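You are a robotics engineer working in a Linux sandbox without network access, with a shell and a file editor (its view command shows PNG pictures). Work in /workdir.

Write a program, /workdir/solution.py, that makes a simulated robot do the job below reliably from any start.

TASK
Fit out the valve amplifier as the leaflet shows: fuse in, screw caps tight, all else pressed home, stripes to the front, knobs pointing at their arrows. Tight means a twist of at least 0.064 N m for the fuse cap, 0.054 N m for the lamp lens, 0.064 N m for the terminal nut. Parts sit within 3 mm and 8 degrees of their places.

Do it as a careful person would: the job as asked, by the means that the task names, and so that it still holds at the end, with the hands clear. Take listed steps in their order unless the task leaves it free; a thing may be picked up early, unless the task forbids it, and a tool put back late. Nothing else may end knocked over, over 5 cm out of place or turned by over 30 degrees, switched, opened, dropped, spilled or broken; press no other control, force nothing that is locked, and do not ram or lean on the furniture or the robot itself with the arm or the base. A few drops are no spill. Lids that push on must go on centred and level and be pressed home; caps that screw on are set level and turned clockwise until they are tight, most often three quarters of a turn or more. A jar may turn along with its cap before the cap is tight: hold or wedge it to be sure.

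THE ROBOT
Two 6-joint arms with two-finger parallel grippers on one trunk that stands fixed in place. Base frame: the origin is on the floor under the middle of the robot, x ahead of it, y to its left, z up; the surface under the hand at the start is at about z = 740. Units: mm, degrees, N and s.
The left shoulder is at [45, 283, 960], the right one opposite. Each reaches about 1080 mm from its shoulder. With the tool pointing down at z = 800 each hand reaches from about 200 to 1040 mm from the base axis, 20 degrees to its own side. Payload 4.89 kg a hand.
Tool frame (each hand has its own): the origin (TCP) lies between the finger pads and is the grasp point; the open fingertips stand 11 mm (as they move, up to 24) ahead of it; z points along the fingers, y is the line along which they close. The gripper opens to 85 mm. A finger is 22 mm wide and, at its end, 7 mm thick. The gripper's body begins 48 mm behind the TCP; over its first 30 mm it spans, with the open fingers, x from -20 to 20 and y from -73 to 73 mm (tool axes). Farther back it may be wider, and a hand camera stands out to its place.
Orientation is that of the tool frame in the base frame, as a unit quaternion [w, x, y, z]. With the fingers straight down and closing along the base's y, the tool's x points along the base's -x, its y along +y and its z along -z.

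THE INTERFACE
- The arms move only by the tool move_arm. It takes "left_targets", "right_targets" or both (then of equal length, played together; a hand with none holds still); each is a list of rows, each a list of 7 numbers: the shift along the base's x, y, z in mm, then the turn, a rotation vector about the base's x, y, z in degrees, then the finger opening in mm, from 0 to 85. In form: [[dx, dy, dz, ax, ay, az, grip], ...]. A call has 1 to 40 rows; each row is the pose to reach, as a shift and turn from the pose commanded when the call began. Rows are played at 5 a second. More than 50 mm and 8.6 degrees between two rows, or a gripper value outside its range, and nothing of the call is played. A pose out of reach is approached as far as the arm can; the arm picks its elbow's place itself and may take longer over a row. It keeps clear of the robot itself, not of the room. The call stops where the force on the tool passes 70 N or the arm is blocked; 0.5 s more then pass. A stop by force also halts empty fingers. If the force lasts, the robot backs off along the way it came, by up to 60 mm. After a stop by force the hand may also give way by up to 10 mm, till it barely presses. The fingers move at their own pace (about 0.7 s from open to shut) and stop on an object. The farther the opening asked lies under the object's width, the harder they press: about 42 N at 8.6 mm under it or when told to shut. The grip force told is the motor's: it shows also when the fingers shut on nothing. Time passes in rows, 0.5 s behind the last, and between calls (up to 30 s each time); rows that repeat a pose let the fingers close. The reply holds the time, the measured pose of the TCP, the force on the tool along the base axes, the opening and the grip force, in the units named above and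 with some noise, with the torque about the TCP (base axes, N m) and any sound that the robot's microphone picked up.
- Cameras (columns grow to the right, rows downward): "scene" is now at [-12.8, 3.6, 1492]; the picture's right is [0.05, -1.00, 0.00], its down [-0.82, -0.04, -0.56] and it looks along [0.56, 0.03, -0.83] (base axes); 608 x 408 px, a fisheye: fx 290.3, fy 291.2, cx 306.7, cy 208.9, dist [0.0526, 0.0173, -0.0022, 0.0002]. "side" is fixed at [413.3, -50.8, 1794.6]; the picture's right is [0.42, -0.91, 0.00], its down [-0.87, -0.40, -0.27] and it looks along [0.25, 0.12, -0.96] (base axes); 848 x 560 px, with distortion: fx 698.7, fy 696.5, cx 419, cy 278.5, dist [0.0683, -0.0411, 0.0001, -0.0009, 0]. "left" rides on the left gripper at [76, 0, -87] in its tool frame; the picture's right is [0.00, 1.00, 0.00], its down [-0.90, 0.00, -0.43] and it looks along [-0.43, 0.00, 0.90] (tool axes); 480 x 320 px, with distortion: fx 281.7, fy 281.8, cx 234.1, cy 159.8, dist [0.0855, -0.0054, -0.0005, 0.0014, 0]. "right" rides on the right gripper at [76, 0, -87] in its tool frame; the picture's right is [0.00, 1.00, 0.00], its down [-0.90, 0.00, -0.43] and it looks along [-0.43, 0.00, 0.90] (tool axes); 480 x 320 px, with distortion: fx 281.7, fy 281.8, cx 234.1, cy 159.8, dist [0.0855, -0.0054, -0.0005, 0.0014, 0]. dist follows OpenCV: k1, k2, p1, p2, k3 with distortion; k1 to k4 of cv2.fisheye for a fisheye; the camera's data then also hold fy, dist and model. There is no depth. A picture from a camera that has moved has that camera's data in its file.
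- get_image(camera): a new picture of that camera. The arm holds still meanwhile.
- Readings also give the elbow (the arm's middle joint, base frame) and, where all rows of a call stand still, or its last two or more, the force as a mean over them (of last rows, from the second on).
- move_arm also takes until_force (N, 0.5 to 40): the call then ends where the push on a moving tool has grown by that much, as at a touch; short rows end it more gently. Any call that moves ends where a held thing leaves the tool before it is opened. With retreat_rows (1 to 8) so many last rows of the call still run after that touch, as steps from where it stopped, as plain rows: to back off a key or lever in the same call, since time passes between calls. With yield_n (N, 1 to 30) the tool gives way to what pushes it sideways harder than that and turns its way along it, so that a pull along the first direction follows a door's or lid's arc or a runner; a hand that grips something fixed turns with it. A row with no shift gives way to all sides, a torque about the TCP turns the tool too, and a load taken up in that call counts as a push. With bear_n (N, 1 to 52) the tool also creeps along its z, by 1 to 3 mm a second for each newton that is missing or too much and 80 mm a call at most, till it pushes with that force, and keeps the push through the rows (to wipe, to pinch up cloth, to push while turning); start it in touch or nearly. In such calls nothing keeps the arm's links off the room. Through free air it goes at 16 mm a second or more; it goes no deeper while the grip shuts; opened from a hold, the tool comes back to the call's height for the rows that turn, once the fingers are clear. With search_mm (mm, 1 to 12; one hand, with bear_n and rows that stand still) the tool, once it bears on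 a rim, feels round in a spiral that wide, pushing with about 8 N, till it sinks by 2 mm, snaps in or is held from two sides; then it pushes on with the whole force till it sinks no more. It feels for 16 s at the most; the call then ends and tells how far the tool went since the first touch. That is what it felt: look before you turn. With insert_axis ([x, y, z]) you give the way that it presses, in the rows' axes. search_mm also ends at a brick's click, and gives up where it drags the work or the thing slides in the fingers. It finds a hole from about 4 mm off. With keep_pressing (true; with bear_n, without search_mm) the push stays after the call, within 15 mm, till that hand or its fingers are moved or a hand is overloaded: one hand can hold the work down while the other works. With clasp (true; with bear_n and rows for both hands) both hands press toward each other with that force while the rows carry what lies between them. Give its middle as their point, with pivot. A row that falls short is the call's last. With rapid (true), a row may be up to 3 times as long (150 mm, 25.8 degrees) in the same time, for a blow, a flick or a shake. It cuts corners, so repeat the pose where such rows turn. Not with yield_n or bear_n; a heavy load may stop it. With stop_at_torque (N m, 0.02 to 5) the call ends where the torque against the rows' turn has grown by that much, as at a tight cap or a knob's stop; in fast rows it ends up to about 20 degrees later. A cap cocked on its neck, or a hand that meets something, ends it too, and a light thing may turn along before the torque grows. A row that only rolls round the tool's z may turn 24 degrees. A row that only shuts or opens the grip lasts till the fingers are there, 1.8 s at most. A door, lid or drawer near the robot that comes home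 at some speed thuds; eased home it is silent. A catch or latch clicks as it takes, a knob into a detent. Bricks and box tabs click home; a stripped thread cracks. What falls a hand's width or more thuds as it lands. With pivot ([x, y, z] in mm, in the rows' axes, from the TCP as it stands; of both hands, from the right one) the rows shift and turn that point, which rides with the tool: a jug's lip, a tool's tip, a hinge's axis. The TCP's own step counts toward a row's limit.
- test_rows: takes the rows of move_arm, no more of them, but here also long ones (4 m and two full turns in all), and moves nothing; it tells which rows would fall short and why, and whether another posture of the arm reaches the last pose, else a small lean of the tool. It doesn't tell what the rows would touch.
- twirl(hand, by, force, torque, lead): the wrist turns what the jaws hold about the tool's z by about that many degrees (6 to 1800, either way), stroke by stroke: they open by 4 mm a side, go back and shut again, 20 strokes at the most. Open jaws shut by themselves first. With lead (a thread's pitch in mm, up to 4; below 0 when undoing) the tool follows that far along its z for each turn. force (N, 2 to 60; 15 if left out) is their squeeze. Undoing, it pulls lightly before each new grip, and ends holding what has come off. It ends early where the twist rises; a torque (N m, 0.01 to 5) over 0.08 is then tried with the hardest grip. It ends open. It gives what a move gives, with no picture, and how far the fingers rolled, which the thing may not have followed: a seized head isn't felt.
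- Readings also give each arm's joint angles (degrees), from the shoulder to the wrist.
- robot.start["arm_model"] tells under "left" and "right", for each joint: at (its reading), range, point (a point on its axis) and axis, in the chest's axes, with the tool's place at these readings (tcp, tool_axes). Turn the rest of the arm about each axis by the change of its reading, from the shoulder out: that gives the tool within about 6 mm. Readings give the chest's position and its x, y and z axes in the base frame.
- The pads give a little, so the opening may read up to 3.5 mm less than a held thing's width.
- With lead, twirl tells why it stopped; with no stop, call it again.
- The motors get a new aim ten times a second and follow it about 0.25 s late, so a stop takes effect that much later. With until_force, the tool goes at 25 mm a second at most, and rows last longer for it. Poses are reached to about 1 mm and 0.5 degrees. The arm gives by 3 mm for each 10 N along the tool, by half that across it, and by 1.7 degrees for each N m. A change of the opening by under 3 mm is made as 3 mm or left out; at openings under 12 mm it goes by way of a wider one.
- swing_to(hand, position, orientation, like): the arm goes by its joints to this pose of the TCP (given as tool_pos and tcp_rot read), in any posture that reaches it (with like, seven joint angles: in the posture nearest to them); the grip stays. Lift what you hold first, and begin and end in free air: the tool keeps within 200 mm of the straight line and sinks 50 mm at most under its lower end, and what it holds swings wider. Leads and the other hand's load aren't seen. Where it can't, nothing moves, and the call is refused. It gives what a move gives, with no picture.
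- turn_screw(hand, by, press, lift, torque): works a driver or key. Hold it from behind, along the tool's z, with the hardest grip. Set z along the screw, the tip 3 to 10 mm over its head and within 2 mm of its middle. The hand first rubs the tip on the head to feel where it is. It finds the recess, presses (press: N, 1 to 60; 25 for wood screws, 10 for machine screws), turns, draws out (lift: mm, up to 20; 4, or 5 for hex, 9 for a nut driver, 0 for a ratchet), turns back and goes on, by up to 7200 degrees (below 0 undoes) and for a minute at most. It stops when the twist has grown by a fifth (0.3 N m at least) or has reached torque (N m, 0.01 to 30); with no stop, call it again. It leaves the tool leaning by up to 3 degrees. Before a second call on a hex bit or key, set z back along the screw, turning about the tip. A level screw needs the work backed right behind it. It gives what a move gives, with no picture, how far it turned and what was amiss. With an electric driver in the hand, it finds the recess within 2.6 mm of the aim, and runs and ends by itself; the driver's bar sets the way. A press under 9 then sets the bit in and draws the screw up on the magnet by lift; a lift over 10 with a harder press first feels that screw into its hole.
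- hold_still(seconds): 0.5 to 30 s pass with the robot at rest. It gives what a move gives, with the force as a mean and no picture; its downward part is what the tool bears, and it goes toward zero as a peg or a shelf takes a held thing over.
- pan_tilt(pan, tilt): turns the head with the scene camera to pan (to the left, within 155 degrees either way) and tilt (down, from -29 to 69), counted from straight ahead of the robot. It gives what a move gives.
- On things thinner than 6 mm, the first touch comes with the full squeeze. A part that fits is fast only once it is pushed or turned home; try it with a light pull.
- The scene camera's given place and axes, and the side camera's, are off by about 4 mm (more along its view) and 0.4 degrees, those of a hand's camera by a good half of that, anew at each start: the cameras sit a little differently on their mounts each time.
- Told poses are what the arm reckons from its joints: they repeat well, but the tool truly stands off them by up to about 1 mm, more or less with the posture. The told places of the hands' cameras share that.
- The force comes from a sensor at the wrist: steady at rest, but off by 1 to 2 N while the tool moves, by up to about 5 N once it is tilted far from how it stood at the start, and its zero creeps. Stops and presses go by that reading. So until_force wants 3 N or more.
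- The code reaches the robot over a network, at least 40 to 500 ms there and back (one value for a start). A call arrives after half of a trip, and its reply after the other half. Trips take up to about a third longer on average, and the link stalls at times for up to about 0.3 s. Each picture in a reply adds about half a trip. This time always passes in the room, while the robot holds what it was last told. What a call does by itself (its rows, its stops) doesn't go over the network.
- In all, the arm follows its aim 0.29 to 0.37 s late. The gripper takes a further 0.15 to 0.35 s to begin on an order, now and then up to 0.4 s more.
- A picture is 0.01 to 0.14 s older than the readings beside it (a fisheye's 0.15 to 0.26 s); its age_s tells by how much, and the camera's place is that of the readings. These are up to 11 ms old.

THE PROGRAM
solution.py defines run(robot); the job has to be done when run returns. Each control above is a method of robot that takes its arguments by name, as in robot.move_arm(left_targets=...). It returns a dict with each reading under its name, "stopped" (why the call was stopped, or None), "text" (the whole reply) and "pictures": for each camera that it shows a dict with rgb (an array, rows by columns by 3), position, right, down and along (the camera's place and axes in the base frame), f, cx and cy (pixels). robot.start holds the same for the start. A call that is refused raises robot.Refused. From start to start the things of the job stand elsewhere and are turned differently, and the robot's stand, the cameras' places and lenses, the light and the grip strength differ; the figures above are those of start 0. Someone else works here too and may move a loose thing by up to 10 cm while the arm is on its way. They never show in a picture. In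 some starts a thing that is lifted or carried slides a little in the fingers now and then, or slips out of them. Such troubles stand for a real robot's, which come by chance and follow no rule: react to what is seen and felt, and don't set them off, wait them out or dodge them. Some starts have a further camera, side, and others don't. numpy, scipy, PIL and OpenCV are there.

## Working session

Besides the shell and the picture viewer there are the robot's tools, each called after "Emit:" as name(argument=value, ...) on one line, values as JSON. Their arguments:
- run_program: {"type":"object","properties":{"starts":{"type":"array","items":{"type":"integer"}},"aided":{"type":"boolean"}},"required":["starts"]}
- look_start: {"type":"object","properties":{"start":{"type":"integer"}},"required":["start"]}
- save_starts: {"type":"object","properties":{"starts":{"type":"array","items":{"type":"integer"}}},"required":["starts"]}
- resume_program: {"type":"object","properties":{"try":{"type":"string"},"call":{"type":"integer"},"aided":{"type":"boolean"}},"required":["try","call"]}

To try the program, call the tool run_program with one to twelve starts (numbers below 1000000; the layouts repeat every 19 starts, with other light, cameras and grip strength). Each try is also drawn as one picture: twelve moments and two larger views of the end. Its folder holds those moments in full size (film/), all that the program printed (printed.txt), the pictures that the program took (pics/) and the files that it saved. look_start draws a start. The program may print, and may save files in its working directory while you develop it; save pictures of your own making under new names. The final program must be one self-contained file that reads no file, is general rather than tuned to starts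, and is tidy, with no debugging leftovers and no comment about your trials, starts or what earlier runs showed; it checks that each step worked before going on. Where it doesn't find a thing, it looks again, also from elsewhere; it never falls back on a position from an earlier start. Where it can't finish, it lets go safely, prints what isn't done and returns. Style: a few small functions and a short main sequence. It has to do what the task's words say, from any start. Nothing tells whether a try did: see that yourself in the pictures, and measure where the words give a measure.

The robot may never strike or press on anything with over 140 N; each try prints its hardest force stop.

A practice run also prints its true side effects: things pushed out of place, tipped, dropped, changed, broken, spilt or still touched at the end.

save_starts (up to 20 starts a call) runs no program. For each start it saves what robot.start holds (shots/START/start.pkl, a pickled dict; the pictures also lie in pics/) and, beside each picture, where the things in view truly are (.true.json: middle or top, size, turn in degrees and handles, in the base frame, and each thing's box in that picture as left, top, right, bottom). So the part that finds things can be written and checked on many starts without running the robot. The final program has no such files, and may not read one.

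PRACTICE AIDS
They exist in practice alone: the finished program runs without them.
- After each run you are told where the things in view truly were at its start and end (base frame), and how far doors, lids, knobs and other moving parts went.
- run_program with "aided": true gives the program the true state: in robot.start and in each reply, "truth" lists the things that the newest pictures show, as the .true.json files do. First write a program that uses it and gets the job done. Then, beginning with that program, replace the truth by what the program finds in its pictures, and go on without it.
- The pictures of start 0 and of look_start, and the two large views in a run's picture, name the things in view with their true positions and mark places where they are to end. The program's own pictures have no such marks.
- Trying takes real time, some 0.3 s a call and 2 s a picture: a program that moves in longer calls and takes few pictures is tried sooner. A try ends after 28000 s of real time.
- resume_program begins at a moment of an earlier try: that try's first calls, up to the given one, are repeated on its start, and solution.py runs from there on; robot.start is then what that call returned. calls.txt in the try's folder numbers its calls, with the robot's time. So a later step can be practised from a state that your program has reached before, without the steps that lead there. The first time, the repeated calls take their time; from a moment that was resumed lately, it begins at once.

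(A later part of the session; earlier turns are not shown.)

```bash
cd /workdir && ls -la . dev runs && cat dev/a_core.py dev/b_solid.py dev/c_things.py
```

```text
.:
total 44
drwxr-xr-x  7 agent agent 4096 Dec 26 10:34 .
drwxr-xr-x 22 root  root  4096 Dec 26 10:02 ..
drwxr-xr-x  2 agent agent 4096 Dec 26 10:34 dev
-rw-r--r--  1 agent agent  593 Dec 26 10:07 lst.py
drwxr-xr-x  2 agent agent 4096 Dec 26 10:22 pics
drwxr-xr-x 22 agent agent 4096 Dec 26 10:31 runs
drwxr-xr-x 21 agent agent 4096 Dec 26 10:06 shots
-rw-r--r--  1 agent agent 6587 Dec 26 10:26 solution.py
drwxr-xr-x  3 agent agent 4096 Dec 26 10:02 start0

dev:
total 60
drwxr-xr-x 2 agent agent  4096 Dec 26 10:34 .
drwxr-xr-x 7 agent agent  4096 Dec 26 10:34 ..
-rw-r--r-- 1 agent agent  2708 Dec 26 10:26 a_core.py
-rw-r--r-- 1 agent agent 11540 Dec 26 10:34 b_solid.py
-rw-r--r-- 1 agent agent  2758 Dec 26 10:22 ba0.py
-rw-r--r-- 1 agent agent   574 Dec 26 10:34 c_things.py
-rw-r--r-- 1 agent agent  2249 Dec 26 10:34 dv.py
-rw-r--r-- 1 agent agent  3879 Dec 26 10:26 exp_survey.py
-rw-r--r-- 1 agent agent   848 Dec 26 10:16 g0.py
-rw-r--r-- 1 agent agent  1823 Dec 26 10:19 lib0.py
-rw-r--r-- 1 agent agent   682 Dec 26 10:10 mont.py
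-rw-r--r-- 1 agent agent   489 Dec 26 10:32 pk2png.py
-rw-r--r-- 1 agent agent  1605 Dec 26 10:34 t1.py

runs:
total 88
drwxr-xr-x 22 agent agent 4096 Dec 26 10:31 .
drwxr-xr-x  7 agent agent 4096 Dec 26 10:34 ..
drwxr-xr-x  3 agent agent 4096 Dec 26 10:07 002_start1
drwxr-xr-x  4 agent agent 4096 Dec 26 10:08 003_start1
drwxr-xr-x  4 agent agent 4096 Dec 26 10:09 004_start1
drwxr-xr-x  4 agent agent 4096 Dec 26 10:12 005_start1
drwxr-xr-x  4 agent agent 4096 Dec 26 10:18 006_start1
drwxr-xr-x  4 agent agent 4096 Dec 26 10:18 006_start20
drwxr-xr-x  4 agent agent 4096 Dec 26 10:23 007_start1
drwxr-xr-x  4 agent agent 4096 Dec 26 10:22 007_start20
drwxr-xr-x  4 agent agent 4096 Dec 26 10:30 008_start0
drwxr-xr-x  4 agent agent 4096 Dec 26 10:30 008_start1
drwxr-xr-x  4 agent agent 4096 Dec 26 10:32 008_start10
drwxr-xr-x  4 agent agent 4096 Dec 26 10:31 008_start14
drwxr-xr-x  4 agent agent 4096 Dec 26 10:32 008_start15
drwxr-xr-x  4 agent agent 4096 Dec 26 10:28 008_start16
drwxr-xr-x  4 agent agent 4096 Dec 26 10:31 008_start17
drwxr-xr-x  4 agent agent 4096 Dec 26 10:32 008_start18
drwxr-xr-x  4 agent agent 4096 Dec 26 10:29 008_start2
drwxr-xr-x  4 agent agent 4096 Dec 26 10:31 008_start3
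drwxr-xr-x  4 agent agent 4096 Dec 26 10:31 008_start6
drwxr-xr-x  4 agent agent 4096 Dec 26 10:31 008_start8
"""Fit out the valve amplifier, part by part, in the order of its leaflet.

Lengths are in mm, angles in degrees. A pose is a 4 x 4 matrix in the base frame.
A stance is [x, y, z, heading, lean] of a tool: the heading is the way its camera
faces, and the lean swings the fingers from straight down toward the heading.
"""
from dataclasses import dataclass, field
from itertools import product

import cv2
import numpy as np
from scipy.ndimage import median_filter
from scipy.optimize import least_squares
from scipy.spatial.transform import Rotation

TABLE = 740.0
UP = np.array([0.0, 0.0, 1.0])


class Trouble(Exception):
    """A step went amiss and has to be looked at anew."""


# ---------------------------------------------------------------- geometry

def unit(v):
    return v / (np.linalg.norm(v, axis=-1, keepdims=True) + 1e-12)


def wrap(angle, period=360.0):
    return (angle + period / 2) % period - period / 2


def bearing(v):
    return np.degrees(np.arctan2(v[..., 1], v[..., 0]))


def spoke(angle):
    a = np.radians(angle)
    return np.stack([np.cos(a), np.sin(a), 0 * a], -1)


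def pose(place=(0, 0, 0), turn=(0, 0, 0)):
    """The pose with this origin and this rotation vector."""
    m = np.eye(4)
    m[:3, :3] = Rotation.from_rotvec(np.array(turn, float), degrees=True).as_matrix()
    m[:3, 3] = place
    return m


def upright(place, yaw=0.0):
    return pose(place, (0, 0, yaw))


def inverse(m):
    return np.linalg.inv(m)


def carry(m, points):
    return np.asarray(points, float) @ np.swapaxes(m[..., :3, :3], -1, -2) + (
        m[..., None, :3, 3] if m.ndim > 2 else m[:3, 3])


def turn_between(a, b):
    """The rotation vector that takes the axes of pose a to those of pose b."""
    return Rotation.from_matrix(b[..., :3, :3] @ a[:3, :3].T).as_rotvec(degrees=True)


def tool_pose(stance):
    stance = np.asarray(stance, float)
    ahead, lean = spoke(stance[..., 3]), np.radians(stance[..., 4:])
    m = np.zeros(stance.shape[:-1] + (4, 4))
    m[..., :3, 0] = -ahead * np.cos(lean) - UP * np.sin(lean)
    m[..., :3, 1] = spoke(stance[..., 3] + 90)
    m[..., :3, 2] = ahead * np.sin(lean) - UP * np.cos(lean)
    m[..., :3, 3] = stance[..., :3]
    m[..., 3, 3] = 1
    return m


def stance_of(tool):
    lean = np.degrees(np.arctan2(-tool[2, 0], -tool[2, 2]))
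    return np.array([*tool[:3, 3], wrap(bearing(tool[:3, 1]) - 90), lean])


def between(start, end, step, turn):
    """Evenly spaced stances that follow start and finish with end."""
    way = np.asarray(end, float) - start
    count = max(1, int(np.ceil(max(np.linalg.norm(way[:3]) / step, np.linalg.norm(way[3:]) / turn))))
    return start + np.arange(1, count + 1)[:, None] / count * way


# ---------------------------------------------------------------- solids and outlines

@dataclass
class Solid:
    """A box, or a cylinder round its z, given by its middle's pose and half its sizes."""
    at: np.ndarray
    half: np.ndarray
    round: bool = False

    def moved(self, by):
        return Solid(by @ self.at, self.half, self.round)

    def distance(self, points):
        q = np.abs((points - self.at[:3, 3]) @ self.at[:3, :3])
        if self.round:
            q = np.stack([np.hypot(q[..., 0], q[..., 1]), q[..., 2]], -1) - self.half[1:]
        else:
            q = q - self.half
        return np.linalg.norm(np.maximum(q, 0), axis=-1) + np.minimum(q.max(-1), 0)

    def corners(self, margin=0.0):
        if self.round:
            local = np.vstack([spoke(np.arange(0, 360, 20)) + UP * z for z in (-1, 1)])
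        else:
            local = np.array(list(product((-1, 0, 1), repeat=3)))
        return carry(self.at, local * (self.half + margin))


def box(low, high):
    return Solid(pose(np.add(low, high) / 2), np.abs(np.subtract(high, low)) / 2)


def drum(radius, bottom, top, x=0.0, y=0.0):
    return Solid(pose((x, y, (bottom + top) / 2)), np.array([radius, radius, (top - bottom) / 2]), True)


def clearance(solids, points, radii=0.0, enough=40.0):
    """How far each sphere stays from the nearest solid, counted up to enough."""
    room = np.full(points.shape[:-1], float(enough))
    flat = points.reshape(-1, 3)
    bounds = box(flat.min(0), flat.max(0))
    for solid in solids:
        if bounds.distance(solid.at[:3, 3]) < np.linalg.norm(solid.half) + np.max(radii) + enough:
            room = np.minimum(room, solid.distance(points) - radii)
    return room


def arc(centre, radius, angles, shade=0):
    """Outline rows: point, direction, and whether the right side is brighter (1) or darker (-1)."""
    angles = np.asarray(angles, float)
    return np.c_[centre + radius * spoke(angles), spoke(angles + 90), np.full(len(angles), shade)]


def line(start, end, count, shade=0):
    way = np.subtract(end, start)
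    share = (np.arange(count)[:, None] + 0.5) / count
    return np.c_[start + share * way, np.tile([*unit(way), shade], (count, 1))]


def polygon(corners, spacing, shade=0):
    ends = zip(corners, np.roll(corners, -1, 0))
    return np.vstack([line(a, b, int(np.linalg.norm(b - a) / spacing) + 1, shade) for a, b in ends])


def drum_outline(radius, bottom, top, eye):
    """The rims and flanks of a cylinder that show from eye, in the cylinder's frame."""
    toward = bearing(eye)
    seen = np.degrees(np.arccos(min(1.0, radius / max(np.hypot(*eye[:2]), 1e-6))))
    angles = np.arange(0, 360, 12) + 6.0
    rims = [arc(UP * z, radius, angles if faces else angles[np.abs(wrap(angles - toward)) < seen - 8])
            for z, faces in ((bottom, eye[2] < bottom), (top, eye[2] > top))]
    shown = (top - bottom) * np.hypot(*unit(eye)[:2])
    feet = [radius * spoke(toward + side * seen) for side in (-1, 1) if seen > 10 and shown > 3]
    return np.vstack(rims + [line(f + UP * bottom, f + UP * top, int(min(shown / 1.6, 18))) for f in feet])


# ---------------------------------------------------------------- seeing

MOUNT = pose((75.6, 0, -86.8), (0, -25.43, 0)) @ pose(turn=(0, 0, 90))
SHIFTS, TURNS = np.eye(6)[:3], np.eye(6)[3:]
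SLIDING = np.array([SHIFTS[0], SHIFTS[1], TURNS[2]])


def fingertip(gap):
    """How far the fingertips stand ahead of the TCP."""
    return np.sqrt(57.5 ** 2 - (gap / 2 - 5.7) ** 2) - 33.3


def finger_solids(gap):
    tip = fingertip(gap)
    return [box((-11, s * (gap / 2 + inner), tip - back), (11, s * (gap / 2 + outer), tip - front))
            for s in (-1, 1) for inner, outer, front, back in FINGER]


FINGER = [(0, 8, 0, 20), (0, 15, 10, 45), (4, 32, 36, 75), (4, 52, 55, 110)]


class View:
    """A hand camera's picture, freed of lens distortion, and where it was taken from."""

    def __init__(self, picture, arm):
        self.arm, self.gap = arm, arm.gap
        axes = np.array([picture["right"], picture["down"], picture["along"]]).T
        self.tool = pose(arm.tool[:3, 3], Rotation.from_matrix(axes @ MOUNT[:3, :3].T).as_rotvec(degrees=True))
        self.lens = np.array([[picture["f"], 0, picture["cx"]], [0, picture["fy"], picture["cy"]], [0, 0, 1]])
        height, width = picture["rgb"].shape[:2]
        u, v = cv2.initUndistortRectifyMap(self.lens, np.array(picture["dist"], float), None, self.lens,
                                           (width, height), cv2.CV_32FC1)
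        rgb = picture["rgb"].astype(np.float32)
        self.rgb = cv2.GaussianBlur(cv2.remap(rgb, u, v, cv2.INTER_CUBIC, borderMode=cv2.BORDER_REPLICATE), (0, 0), 0.5)
        self.grain = 1.0 + 2 * np.median(np.linalg.norm(np.diff(self.rgb, axis=1), axis=-1))
        self.frame = (u > 2) & (u < width - 3) & (v > 2) & (v < height - 3)
        self.frame &= ~self.cover([s.moved(self.tool) for s in finger_solids(self.gap)], 1.5)

    @property
    def camera(self):
        return self.tool @ self.arm.mount

    @property
    def eye(self):
        return self.camera[:3, 3]

    def project(self, points, mount=None):
        camera = self.camera if mount is None else self.tool @ mount
        local = (points - camera[:3, 3]) @ camera[:3, :3]
        return local[..., :2] / np.maximum(local[..., 2:], 3) * self.lens.diagonal()[:2] + self.lens[:2, 2]

    def sample(self, uv):
        """Colours at pixel places, which come as rows by columns by 2."""
        return cv2.remap(self.rgb, uv.astype(np.float32), None, cv2.INTER_CUBIC, borderMode=cv2.BORDER_REPLICATE)

    def cover(self, solids, margin=0.0):
        """The pixels that these solids fill."""
        mask = np.zeros(self.rgb.shape[:2], np.uint8)
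        for solid in solids:
            hull = cv2.convexHull(self.project(solid.corners(margin)).round().astype(np.int32))
            cv2.fillConvexPoly(mask, hull, 1)
        return mask > 0

    def shows(self, points, hidden=None):
        u, v = np.moveaxis(self.project(points).round().astype(int), -1, 0)
        height, width = self.frame.shape
        clear = self.frame if hidden is None else self.frame & ~hidden
        return (u >= 0) & (u < width) & (v >= 0) & (v < height) & clear[v % height, u % width]

    def in_front(self, solids, point):
        """The pixels filled by those solids that may hide something at point."""
        ray = point + np.linspace(0, 1, 40)[:, None] ** 2 * (self.eye - point)
        return self.cover([s for s in solids if np.argmin(s.distance(ray)) > 0], 1.5)


class Trace:
    """How much of an edge a view shows beside each point of an outline."""
    STEP = 0.5

    def __init__(self, view, rows, place, reach, hidden):
        points = carry(place, rows[:, :3])
        shown = view.shows(points, hidden)
        self.view, self.local, self.points = view, rows[shown, :3], points[shown]
        if not len(self.points):
            return
        self.uv = view.project(self.points)
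        along = unit(view.project(self.points + 0.1 * rows[shown, 3:6] @ place[:3, :3].T) - self.uv)
        self.normal = along[:, ::-1] * [-1, 1]
        count = int(reach * view.lens[0, 0] / np.linalg.norm(view.eye - self.points.mean(0)) / self.STEP) + 4
        self.offsets = np.arange(-count, count + 1) * self.STEP
        across = np.arange(-count - 1, count + 2)[None, :, None] * self.STEP * self.normal[:, None]
        colour = sum(view.sample((self.uv + side * along)[:, None] + across) for side in (-1, 0, 1)) / 3
        change = colour[:, 2:] - colour[:, :-2]
        shade = rows[shown, 6:]
        self.change = np.linalg.norm(change, axis=-1) * (shade * change.sum(-1) >= 0)
        self.strength = self.change / (self.change + 2 * view.grain)

    def nearest(self, within):
        """Offset and strength of the best edge within so many pixels of each point."""
        left, mid, right = self.change[:, :-2], self.change[:, 1:-1], self.change[:, 2:]
        offset = self.offsets[1:-1] + self.STEP * (left - right) / np.minimum(2 * (left - 2 * mid + right), -1e-6)
        strength = self.strength[:, 1:-1] * (mid >= left) * (mid > right)
        merit = strength * np.exp(-0.5 * (offset / within) ** 2)
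        best = np.arange(len(mid)), merit.argmax(1)
        return np.where(merit[best] > 0.02, offset[best], 0), np.where(merit[best] > 0.02, strength[best], 0)

    def rates(self, place, moves):
        """Pixels by which each point crosses its edge for one unit of each move of the thing."""
        moved = [carry(nudged(place, 0.1 * move), self.local) for move in moves]
        return np.stack([((self.view.project(m) - self.uv) * self.normal).sum(1) * 10 for m in moved], 1)


def nudged(place, twist):
    """The pose after a shift and a turn about its own origin, both in base axes."""
    m = pose(turn=twist[3:]) @ place
    m[:3, 3] = place[:3, 3] + twist[:3]
    return m


def trace(views, outline, place, reach, hidden):
    traces = [Trace(v, outline(carry(inverse(place), v.eye)), place, reach, h) for v, h in zip(views, hidden)]
    return [t for t in traces if len(t.points) >= 6]


def fit(views, outline, place, moves, reach, solids=()):
    """Slide an outline onto the edges in the views, by up to reach units of each move.

    Returns the pose, the mean edge strength along the outline (0 to 1) and the number of points seen.
    """
    hidden = [v.in_front(solids, place[:3, 3]) for v in views]
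    lever = np.linalg.norm(outline(np.array([0, 100.0, 200]))[:, :3], axis=1).max()
    unit_size = np.linalg.norm(moves[:, :3], axis=1) + np.radians(np.linalg.norm(moves[:, 3:], axis=1)) * lever
    tries = np.random.default_rng(0).uniform(-1, 1, (60 * 3 ** min(len(moves), 4), len(moves)))
    for span in [s for s in (reach, reach / 3) if s > 1] + [0, 0, 0]:
        traces = trace(views, outline, place, 1.3 * span * np.linalg.norm(unit_size), hidden)
        if not traces:
            return place, 0.0, 0
        step = search_step(traces, place, moves, tries * span) if span else polish_step(traces, place, moves)
        place = nudged(place, step @ moves)
    found = [t.nearest(1.0) for t in trace(views, outline, place, 0, hidden)] or [([], [])]
    offset, strength = np.concatenate(found, 1)
    return place, np.sum(strength * np.exp(-(offset / 0.9) ** 2)) / max(len(offset), 1), len(offset)


def search_step(traces, place, moves, steps):
    total = np.zeros(len(steps))
    for t in traces:
        index = (t.rates(place, moves) @ steps.T - t.offsets[0]) / t.STEP + 0.5
        ridge = t.strength - 0.7 * cv2.blur(t.strength, (13, 1))
        total += np.take_along_axis(ridge, index.astype(int).clip(0, len(t.offsets) - 1), 1).sum(0)
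    return steps[total.argmax()]


def polish_step(traces, place, moves):
    rates = np.vstack([t.rates(place, moves) for t in traces])
    offset, strength = np.concatenate([t.nearest(1.2) for t in traces], 1)
    step = np.zeros(len(moves))
    for _ in range(4):
        weighted = rates.T * strength ** 2 / (1 + ((offset - rates @ step) / 0.5) ** 2)
        step = np.linalg.solve(weighted @ rates + 0.03 * np.eye(len(moves)), weighted @ offset)
    return step


def top_view(view, grid, hidden=None):
    """The colours that a view shows at a grid of points, and where it shows them."""
    return view.sample(view.project(grid)), view.shows(grid, hidden)


def level_grid(low, high, z, pitch):
    x, y = np.meshgrid(np.arange(low[0], high[0], pitch), np.arange(low[1], high[1], pitch), indexing="ij")
    return np.stack([x, y, np.full_like(x, z)], -1)


# ---------------------------------------------------------------- the chassis and the rack

DECK = 50.0
SHELF = 20.0
CIRCLE = np.arange(7.5, 360, 15)
RINGS = [(-88, -3, 20), (88, -3, 20), (0, 58, 19), (-48, 58, 15), (48, 58, 15)]


def rectangle(x, y, z):
    return np.array([(x, -y, z), (x, y, z), (-x, y, z), (-x, -y, z)], float)


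DECK_RINGS = np.vstack([arc((x, y, DECK), r, CIRCLE, shade) for x, y, outer in RINGS
                        for r, shade in ((outer, 1), (11.6, -1))])
DECK_MARKS = np.vstack([DECK_RINGS, polygon(rectangle(149.5, 89.5, DECK), 12, -1)])
```

```bash
cd /workdir && cat dev/dv.py dev/t1.py dev/exp_survey.py; cat lst.py
```

```text
import sys,pickle,json,glob,os,types
import numpy as np, cv2
np.set_printoptions(precision=2,suppress=True,linewidth=170)
def load(*parts):
    src=''.join(open(f'/workdir/dev/{p}.py').read() for p in parts)
    m=types.ModuleType('sol'); sys.modules['sol']=m; exec(compile(src,'sol','exec'),m.__dict__); return m
def truth(s):
    th={}
    for f in sorted(glob.glob(f'/workdir/shots/{s%19}/pics/*.true.json')):
        for t in json.load(open(f))['things']: th[(t['name'],tuple(t['centre']))]=t
    return list(th.values())
def views(S,pat,arms):
    out=[]
    for f in sorted(glob.glob(pat)):
        p=pickle.load(open(f,'rb')); side=p.get('side','right')
        a=arms.setdefault(side,types.SimpleNamespace(mount=S.MOUNT.copy(),side=side))
        a.tool=p['tool'] if 'tool' in p else S.pose(p['tcp'] if 'tcp' in p else p['position']-np.array([p['right'],p['down'],p['along']]).T@S.MOUNT[:3,:3].T@S.MOUNT[:3,3]); a.gap=p.get('gap',85)
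        v=S.View(p,a); v.name=os.path.basename(f)[:-4]; out.append(v)
    return out
def draw(S,v,rows_places,sc=2,solids=(),crop=None):
    im=v.rgb[...,::-1].clip(0,255).astype(np.uint8).copy(); im[~v.frame]=im[~v.frame]//2+[0,0,50]
    im=cv2.resize(im,None,fx=sc,fy=sc,interpolation=cv2.INTER_CUBIC)
    for s in solids:
        cv2.polylines(im,[cv2.convexHull(((v.project(s.corners())+.5)*sc-.5).round().astype(np.int32))],True,(255,255,0),1)
    for o,pl in rows_places:
        r=o(S.carry(S.inverse(pl),v.eye)) if callable(o) else o
        for u in (v.project(S.carry(pl,r[:,:3]))+.5)*sc-.5:
            if abs(u).max()<1e4: cv2.circle(im,tuple((u*8).round().astype(int)),6,(0,255,0),-1,cv2.LINE_AA,3)
    if crop is not None:
        c=((v.project(np.array(crop[0],float))+.5)*sc); im=cv2.getRectSubPix(im,(crop[1],crop[1]),tuple(c.round()))
    im=np.ascontiguousarray(im[::-1,::-1]); cv2.putText(im,getattr(v,'name',''),(3,12),0,.45,(0,255,255)); return im
def mont(ims,cols,out='/workdir/pics/a.png'):
    H=max(i.shape[0] for i in ims);W=max(i.shape[1] for i in ims)
    ims=[np.pad(i,((0,H-i.shape[0]),(0,W-i.shape[1]),(0,0))) for i in ims]
    while len(ims)%cols: ims.append(np.zeros_like(ims[0]))
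    cv2.imwrite(out,np.vstack([np.hstack(ims[i:i+cols]) for i in range(0,len(ims),cols)]))
from dv import *
S=load('a_core','b_solid','c_things')
import time
def calibrate(vs,place,deck_sig=1.0):
    arm=vs[0].arm; start=place
    for it in range(3):
        tr=S.trace(vs,lambda e:S.DECK_RINGS,place,3 if it==0 else 1,[None]*9)
        found=[t.nearest(4 if it==0 else 1.2) for t in tr]
        def res(x):
            m=S.MOUNT@S.pose(x[:3],x[3:6]); pl=S.nudged(start,np.r_[x[6:9],0,0,x[9]])
            e=[(((t.view.project(S.carry(pl,t.local),m)-t.uv)*t.normal).sum(1)-o)*s for t,(o,s) in zip(tr,found)]
            e=np.concatenate(e); e=e/np.sqrt(1+abs(e)/.3)
            return np.r_[e,x[:3]/2.5*.5,x[3:6]/.3*.5,x[8]/deck_sig*.5]
        r=S.least_squares(res,np.zeros(10)); x=r.x
        arm.mount=S.MOUNT@S.pose(x[:3],x[3:6]); place=S.nudged(start,np.r_[x[6:9],0,0,x[9]])
    return place,x,np.median(abs(r.fun))
if __name__=='__main__':
  for s in [0,1,2,3,8,10,14,15,16,17,18]:
    ch=[t for t in truth(s) if 'chassis' in t['name']][0]; arms={}
    for side in('left','right'):
        vs=views(S,f'/workdir/runs/008_start{s}/c_{side}*.pkl',arms)
        pl=S.upright([*ch['centre'][:2],740],ch['yaw']); t=time.time()
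        pl,q,n=S.fit(vs,lambda e:S.DECK_MARKS,pl,S.SLIDING*[[1],[1],[.4]],6)
        pl,x,md=calibrate(vs,pl)
        per=[S.fit([v],lambda e:S.DECK_RINGS,pl,S.SLIDING*[[1],[1],[.4]],0) for v in vs]
        print(s,side[0],x[:6],pl[:3,3]-[*ch['centre'][:2],740],round(S.wrap(S.bearing(pl[:3,0])-ch['yaw']),2),round(md,3),'max dev',max(np.linalg.norm((p[0]-pl)[:3,3]) for p in per).round(2),round(min(p[1] for p in per),2),round(vs[0].grain,1),round(time.time()-t,1))
import pickle
CAMERA = np.array([[0, -.9031, -.4294, 75.6], [1, 0, 0, 0], [0, -.4294, .9031, -86.8], [0, 0, 0, 1]])
class Arm:
    def __init__(self, robot, side):
        self.robot, self.side = robot, side
        self.sign = 1 if side == "left" else -1
        self.shoulder = np.array([60, 420 * self.sign, 960.0])
        self.grip = 85.0
        self.read(robot.start)
    def read(self, reply):
        self.reply = reply
        w, x, y, z = reply[self.side + "_tcp_rot"]
        self.tool = pose(reply[self.side + "_tool_pos"], Rotation.from_quat([x, y, z, w]).as_rotvec(degrees=True))
        self.gap = reply[self.side + "_finger_gap"]
    def links(self, tool):
        z = tool[..., :3, 2]
        wrist = tool[..., :3, 3] - 242 * z
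        out = wrist - self.shoulder
        plane = bearing(out) + self.sign * np.degrees(np.arcsin(np.minimum(134 / np.hypot(out[..., 0], out[..., 1]), 1)))
        across = spoke(plane + 90)
        stem = unit(np.cross(z, across))
        root = wrist - 100 * stem + self.sign * 134 * across
        span = np.linalg.norm(root - self.shoulder, axis=-1)
        roll = np.degrees(np.arctan2((tool[..., :3, 1] * stem).sum(-1), -(tool[..., :3, 0] * stem).sum(-1)))
        return span, roll, plane
    def fix(self, st):
        st=np.array(st,float); span,roll,plane=self.links(tool_pose(st)); st[3]=plane-roll+wrap(st[3]-(plane-roll)); return st
    def ok(self, st):
        span,roll,plane=self.links(tool_pose(st)); return (span<812)&(abs(roll)<165)
    def go(self, st, grip=None, hold=0):
        if grip is not None: self.grip=grip
        path=between(self.fix(stance_of(self.tool)),self.fix(st),40,8)
        assert self.ok(path).all(),(st,self.links(tool_pose(path)))
        for i in range(0,len(path),20):
            T=tool_pose(path[i:i+20])
            rows=np.c_[T[:,:3,3]-self.tool[:3,3],turn_between(self.tool,T),np.full(len(T),self.grip)].tolist()
            if i+20>=len(path): rows+=[rows[-1]]*hold
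            self.read(self.robot.move_arm(**{self.side+'_targets':rows}))
            assert not self.reply['stopped'],self.reply['stopped']
        err=np.linalg.norm(self.tool[:3,3]-st[:3]); assert err<4,(err,self.reply['text'])
    def pic(self,name):
        p=self.robot.get_image(camera=self.side)['pictures'][self.side]
        p.update(tool=self.tool,gap=self.gap,side=self.side,joints=self.reply[self.side+'_joint angles'])
        pickle.dump(p,open(name+'.pkl','wb')); return p
def run(robot):
    L,R=Arm(robot,'left'),Arm(robot,'right')
    tr={}
    def add(t):
        for x in t: tr[x['name'],tuple(x['centre'])]=x
    add(robot.start['truth'])
    fuse=[t for t in tr.values() if t['name']=='driver valve']; c=np.mean([t['centre'] for t in fuse],0)
    S=np.array([c[0]+110,c[1]-221]); ch=[t for t in tr.values() if t['name']=='amplifier chassis'][0]['centre']
    park=lambda A:A.go([280,640*A.sign,1080,A.sign*20,0])
    park(L);park(R)
    robot.pan_tilt(pan=0,tilt=50)
    pickle.dump(robot.get_image(camera='scene')['pictures']['scene'],open('scene.pkl','wb'))
    for A,sts in ((L,[(-170,260,0),(-170,60,0),(10,80,-10),(20,300,0),(110,300,-70)]),(R,[(-170,-340,0),(-170,-140,0),(10,-120,10),(10,-340,0),(110,-300,70)])):
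        for i,(x,y,h) in enumerate(sts):
            st=np.array([S[0]+x,S[1]+y,1000,h,0.])
            while not A.ok(st): st[:2]+=10*unit(A.shoulder[:2]-st[:2])
            A.go(st); A.pic(f's_{A.side}{i}')
        out=bearing(np.array(ch)-A.shoulder)
        for i,(h,lean) in enumerate([(130,-25),(90,0),(0,0),(0,20),(-90,0),(-130,-25)]):
            st=np.array([ch[0],ch[1],930,out+h,lean]); st[:3]-=spoke(st[3])*(lean*3+20)
            while not A.ok(st): st[:2]+=10*unit(A.shoulder[:2]-st[:2])
            A.go(st); A.pic(f'c_{A.side}{i}')
        print(A.side,A.links(A.tool),A.reply[A.side+'_joint angles'])
        A.go([550,A.sign*150,1050,0,0]); park(A)
import json,glob,pickle
for s in range(19):
    th={}
    for f in sorted(glob.glob(f'shots/{s}/pics/*.true.json')):
        for t in json.load(open(f))['things']:
            th[(t['name'],tuple(t['centre']))]=t
    d=pickle.load(open(f'shots/{s}/start.pkl','rb'))
    print('START',s,list(d['pictures']),d['left_tool_pos'],d['right_tool_pos'],d['head pan, tilt'],d['chest position'])
    for k in sorted(th):
        t=th[k]; print('   ',t['name'],t['centre'],t['size'],t['yaw'],t['tilt'],{a:b for a,b in t.items() if a not in('name','centre','size','yaw','tilt','box','foot_top_z')} or '')
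```

View /workdir/start0/pics/000_scene.png

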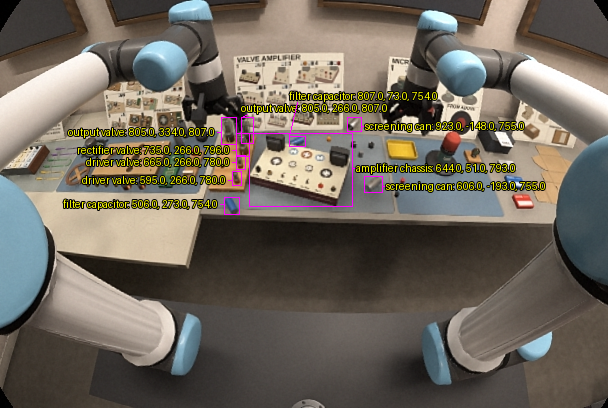

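```bash
cd /workdir && python lst.py | head -50; ls runs/005_start1 runs/007_start1 runs/008_start1; cat dev/pk2png.py dev/mont.py
```

```text
START 0 ['scene', 'right', 'left', 'side'] [508.0, 234.9, 1065.4] [556.7, -229.8, 1037.6] [2.8, 55.7] [-0.1, -0.1, 960.1]
    amplifier chassis [644.0, 51.0, 793.0] [300.0, 180.0, 106.0] -106.0 0 
    cartridge fuse [595.0, 334.0, 760.0] [6.0, 6.0, 32.0] 90.0 0 
    driver valve [595.0, 266.0, 780.0] [21.0, 21.0, 60.0] 90.0 0 
    driver valve [665.0, 266.0, 780.0] [21.0, 21.0, 60.0] 90.0 0 
    filter capacitor [506.0, 273.0, 754.0] [27.0, 27.0, 65.0] 125.0 90 
    filter capacitor [807.0, 73.0, 754.0] [27.0, 27.0, 65.0] 50.0 90 
    fuse cap [751.0, -163.0, 753.0] [19.0, 19.0, 26.0] -111.0 0 
    lamp lens [831.0, -46.0, 749.0] [18.0, 18.0, 18.0] 180.0 0 
    output valve [805.0, 266.0, 807.0] [43.0, 43.0, 122.0] 90.0 0 
    output valve [805.0, 334.0, 807.0] [43.0, 43.0, 122.0] 90.0 0 
    pointer knob [691.0, -284.0, 748.0] [23.0, 23.0, 17.0] -111.0 0 
    pointer knob [803.0, -140.0, 748.0] [23.0, 23.0, 17.0] 160.0 0 
    pointer knob [804.0, -208.0, 748.0] [23.0, 23.0, 17.0] -62.0 0 
    rectifier valve [735.0, 266.0, 796.0] [34.0, 34.0, 100.0] 90.0 0 
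    screening can [606.0, -193.0, 755.0] [30.0, 30.0, 58.0] -46.0 90 
    screening can [923.0, -148.0, 755.0] [30.0, 30.0, 58.0] 147.0 90 
START 1 ['scene', 'right', 'left', 'side'] [673.7, 245.2, 1018.4] [591.0, -290.7, 1011.0] [14.7, 60.8] [-0.1, -0.2, 960.1]
    amplifier chassis [640.0, 45.0, 793.0] [300.0, 180.0, 106.0] -90.0 0 
    cartridge fuse [495.0, 334.0, 760.0] [6.0, 6.0, 32.0] 90.0 0 
    driver valve [495.0, 266.0, 780.0] [21.0, 21.0, 60.0] 90.0 0 
    driver valve [565.0, 266.0, 780.0] [21.0, 21.0, 60.0] 90.0 0 
    filter capacitor [498.0, 192.0, 754.0] [27.0, 27.0, 65.0] 126.0 90 
    filter capacitor [819.0, 307.0, 754.0] [27.0, 27.0, 65.0] 13.0 90 
    fuse cap [687.0, -150.0, 749.0] [19.0, 19.0, 26.0] -180.0 90 
    lamp lens [457.0, 87.0, 749.0] [18.0, 18.0, 18.0] -166.0 0 
    output valve [705.0, 266.0, 807.0] [43.0, 43.0, 122.0] 90.0 0 
    output valve [705.0, 334.0, 807.0] [43.0, 43.0, 122.0] 90.0 0 
    pointer knob [473.0, -61.0, 748.0] [23.0, 23.0, 17.0] -59.0 0 
    pointer knob [538.0, -236.0, 748.0] [23.0, 23.0, 17.0] 64.0 0 
    pointer knob [720.0, -194.0, 748.0] [23.0, 23.0, 17.0] 161.0 0 
    rectifier valve [635.0, 266.0, 796.0] [34.0, 34.0, 100.0] 90.0 0 
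    screening can [431.0, -351.0, 755.0] [30.0, 30.0, 58.0] 48.0 90 
    screening can [480.0, -144.0, 755.0] [30.0, 30.0, 58.0] -162.0 90 
START 2 ['scene', 'right', 'left', 'side'] [541.3, 143.6, 1064.5] [525.4, -403.9, 1078.2] [-6.2, 47.7] [0.0, 0.1, 960.0]
    amplifier chassis [690.0, -105.0, 793.0] [300.0, 180.0, 106.0] -90.0 0 
    cartridge fuse [545.0, 184.0, 760.0] [6.0, 6.0, 32.0] 90.0 0 
    driver valve [545.0, 116.0, 780.0] [21.0, 21.0, 60.0] 90.0 0 
    driver valve [615.0, 116.0, 780.0] [21.0, 21.0, 60.0] 90.0 0 
    filter capacitor [517.0, 37.0, 754.0] [27.0, 27.0, 65.0] -111.0 90 
    filter capacitor [924.0, 172.0, 754.0] [27.0, 27.0, 65.0] 172.0 90 
    fuse cap [640.0, -421.0, 753.0] [19.0, 19.0, 26.0] -61.0 0 
    lamp lens [527.0, -61.0, 749.0] [18.0, 18.0, 18.0] -36.0 0 
    output valve [755.0, 116.0, 807.0] [43.0, 43.0, 122.0] 90.0 0 
    output valve [755.0, 184.0, 807.0] [43.0, 43.0, 122.0] 90.0 0 
    pointer knob [609.0, -314.0, 748.0] [23.0, 23.0, 17.0] -92.0 0 
    pointer knob [672.0, -302.0, 748.0] [23.0, 23.0, 17.0] 53.0 0 
    pointer knob [685.0, -353.0, 748.0] [23.0, 23.0, 17.0] -122.0 0 
    rectifier valve [685.0, 116.0, 796.0] [34.0, 34.0, 100.0] 90.0 0 
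    screening can [529.0, -293.0, 755.0] [30.0, 30.0, 58.0] -131.0 90 
runs/005_start1:
calls.txt
can_obl.pkl
can_obl.png
can_top.pkl
can_top.png
cap_obl.pkl
cap_obl.png
cap_top.pkl
cap_top.png
ch_back.pkl
ch_back.png
ch_front0.pkl
ch_front0.png
ch_front1.pkl
ch_front1.png
ch_front2.pkl
ch_front2.png
ch_obl0.pkl
ch_obl0.png
ch_obl1.pkl
ch_obl1.png
ch_obl2.pkl
ch_obl2.png
ch_top.pkl
ch_top.png
fcap_obl.pkl
fcap_obl.png
fcap_top.pkl
fcap_top.png
film
film.png
knob_obl.pkl
knob_obl.png
knob_top.pkl
knob_top.png
leaf_a.pkl
leaf_a.png
leaf_b.pkl
leaf_b.png
leaf_c.pkl
leaf_c.png
lens_obl.pkl
lens_obl.png
lens_top.pkl
lens_top.png
nutb_obl.pkl
nutb_obl.png
nutb_top.pkl
nutb_top.png
nutr_obl.pkl
nutr_obl.png
nutr_top.pkl
nutr_top.png
pics
printed.txt
rack_obl0.pkl
rack_obl0.png
rack_obl1.pkl
rack_obl1.png
rack_obl2.pkl
rack_obl2.png
rack_obl3.pkl
rack_obl3.png
rack_obl4.pkl
rack_obl4.png
rack_obl5.pkl
rack_obl5.png
rack_top0.pkl
rack_top0.png
rack_top1.pkl
rack_top1.png
solution.py

runs/007_start1:
cal.pkl
calls.txt
film
film.png
g_back0.pkl
g_back0.png
g_back85.pkl
g_back85.png
g_front20.pkl
g_front20.png
g_front85.pkl
g_front85.png
g_side20.pkl
g_side20.png
g_side85.pkl
g_side85.png
l_l_-180.pkl
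l_l_-180.png
l_l_-90.1.pkl
l_l_-90.1.png
l_l_-90.pkl
l_l_-90.png
l_l_0.1.pkl
l_l_0.1.png
l_l_0.pkl
l_l_0.png
l_l_90.pkl
l_l_90.png
l_v_-120.pkl
l_v_-120.png
l_v_-180.pkl
l_v_-180.png
l_v_-30.pkl
l_v_-30.png
l_v_-60.pkl
l_v_-60.png
l_v_-90.pkl
l_v_-90.png
l_v_0.pkl
l_v_0.png
l_v_120.pkl
l_v_120.png
l_v_30.pkl
l_v_30.png
l_v_60.pkl
l_v_60.png
own0.pkl
own0.png
own20.pkl
own20.png
own35.pkl
own35.png
own50.pkl
own50.png
own6.pkl
own6.png
pics
printed.txt
r_l_-90.pkl
r_l_-90.png
r_l_0.pkl
r_l_0.png
r_l_180.pkl
r_l_180.png
r_l_90.1.pkl
r_l_90.1.png
r_l_90.pkl
r_l_90.png
r_m_0.pkl
r_m_0.png
r_v_-120.pkl
r_v_-120.png
r_v_-30.pkl
r_v_-30.png
r_v_-60.pkl
r_v_-60.png
r_v_-90.pkl
r_v_-90.png
r_v_0.pkl
r_v_0.png
r_v_120.pkl
r_v_120.png
r_v_180.pkl
r_v_180.png
r_v_30.pkl
r_v_30.png
r_v_60.pkl
r_v_60.png
r_v_90.pkl
r_v_90.png
solution.py

runs/008_start1:
c_left0.pkl
c_left1.pkl
c_left2.pkl
c_left3.pkl
c_left4.pkl
c_left5.pkl
c_right0.pkl
c_right1.pkl
c_right2.pkl
c_right3.pkl
c_right4.pkl
c_right5.pkl
calls.txt
film
film.png
pics
printed.txt
s_left0.pkl
s_left1.pkl
s_left2.pkl
s_left3.pkl
s_left4.pkl
s_right0.pkl
s_right1.pkl
s_right2.pkl
s_right3.pkl
s_right4.pkl
scene.pkl
solution.py
import sys,pickle,cv2,numpy as np
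out,cols,sc=sys.argv[1],int(sys.argv[2]),float(sys.argv[3])
ims=[]
for f in sys.argv[4:]:
    i=np.ascontiguousarray(pickle.load(open(f,'rb'))['rgb'][::-1,::-1,::-1]); i=cv2.resize(i,None,fx=sc,fy=sc,interpolation=cv2.INTER_CUBIC)
    cv2.putText(i,f.split('/')[-1][:-4],(4,14),0,.5,(0,255,255),1); ims.append(i)
while len(ims)%cols: ims.append(np.zeros_like(ims[0]))
cv2.imwrite(out,np.vstack([np.hstack(ims[i:i+cols]) for i in range(0,len(ims),cols)]))
import sys,cv2,numpy as np
# mont.py out cols scale rot180 files...
out,cols,sc,rot=sys.argv[1],int(sys.argv[2]),float(sys.argv[3]),int(sys.argv[4])
ims=[]
for f in sys.argv[5:]:
    i=cv2.imread(f)
    if rot: i=i[::-1,::-1]
    i=cv2.resize(i,None,fx=sc,fy=sc,interpolation=cv2.INTER_CUBIC if sc>=1 else cv2.INTER_AREA)
    cv2.putText(i,f.split('/')[-1][:-4],(4,14),0,.5,(0,255,255),1)
    ims.append(i)
H=max(i.shape[0] for i in ims);W=max(i.shape[1] for i in ims)
ims=[np.pad(i,((0,H-i.shape[0]),(0,W-i.shape[1]),(0,0))) for i in ims]
while len(ims)%cols: ims.append(np.zeros_like(ims[0]))
cv2.imwrite(out,np.vstack([np.hstack(ims[i:i+cols]) for i in range(0,len(ims),cols)]))Traceback (most recent call last):
  File "/workdir/lst.py", line 10, in <module>
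    t=th[k]; print('   ',t['name'],t['centre'],t['size'],t['yaw'],t['tilt'],{a:b for a,b in t.items() if a not in('name','centre','size','yaw','tilt','box','foot_top_z')} or '')
             ~~~~~^^^^^^^^^^^^^^^^^^^^^^^^^^^^^^^^^^^^^^^^^^^^^^^^^^^^^^^^^^^^^^^^^^^^^^^^^^^^^^^^^^^^^^^^^^^^^^^^^^^^^^^^^^^^^^^^^^^^^^^^^^^^^^^^^^^^^^^^^^^^^^^^^^^^^^^^^^^^^^^
BrokenPipeError: [Errno 32] Broken pipe
```

```bash
cd /workdir && R=runs/005_start1; python dev/pk2png.py pics/a.png 3 1.3 $R/ch_top.pkl $R/ch_obl0.pkl $R/ch_obl1.pkl $R/ch_front0.pkl $R/ch_front1.pkl $R/ch_front2.pkl; python dev/pk2png.py pics/b.png 4 1 $R/can_obl.pkl $R/cap_obl.pkl $R/fcap_obl.pkl $R/knob_obl.pkl $R/lens_obl.pkl $R/nutb_obl.pkl $R/nutr_obl.pkl $R/rack_obl0.pkl $R/rack_obl2.pkl $R/rack_obl3.pkl $R/rack_obl4.pkl $R/rack_top0.pkl
```

```text
(no output)
```

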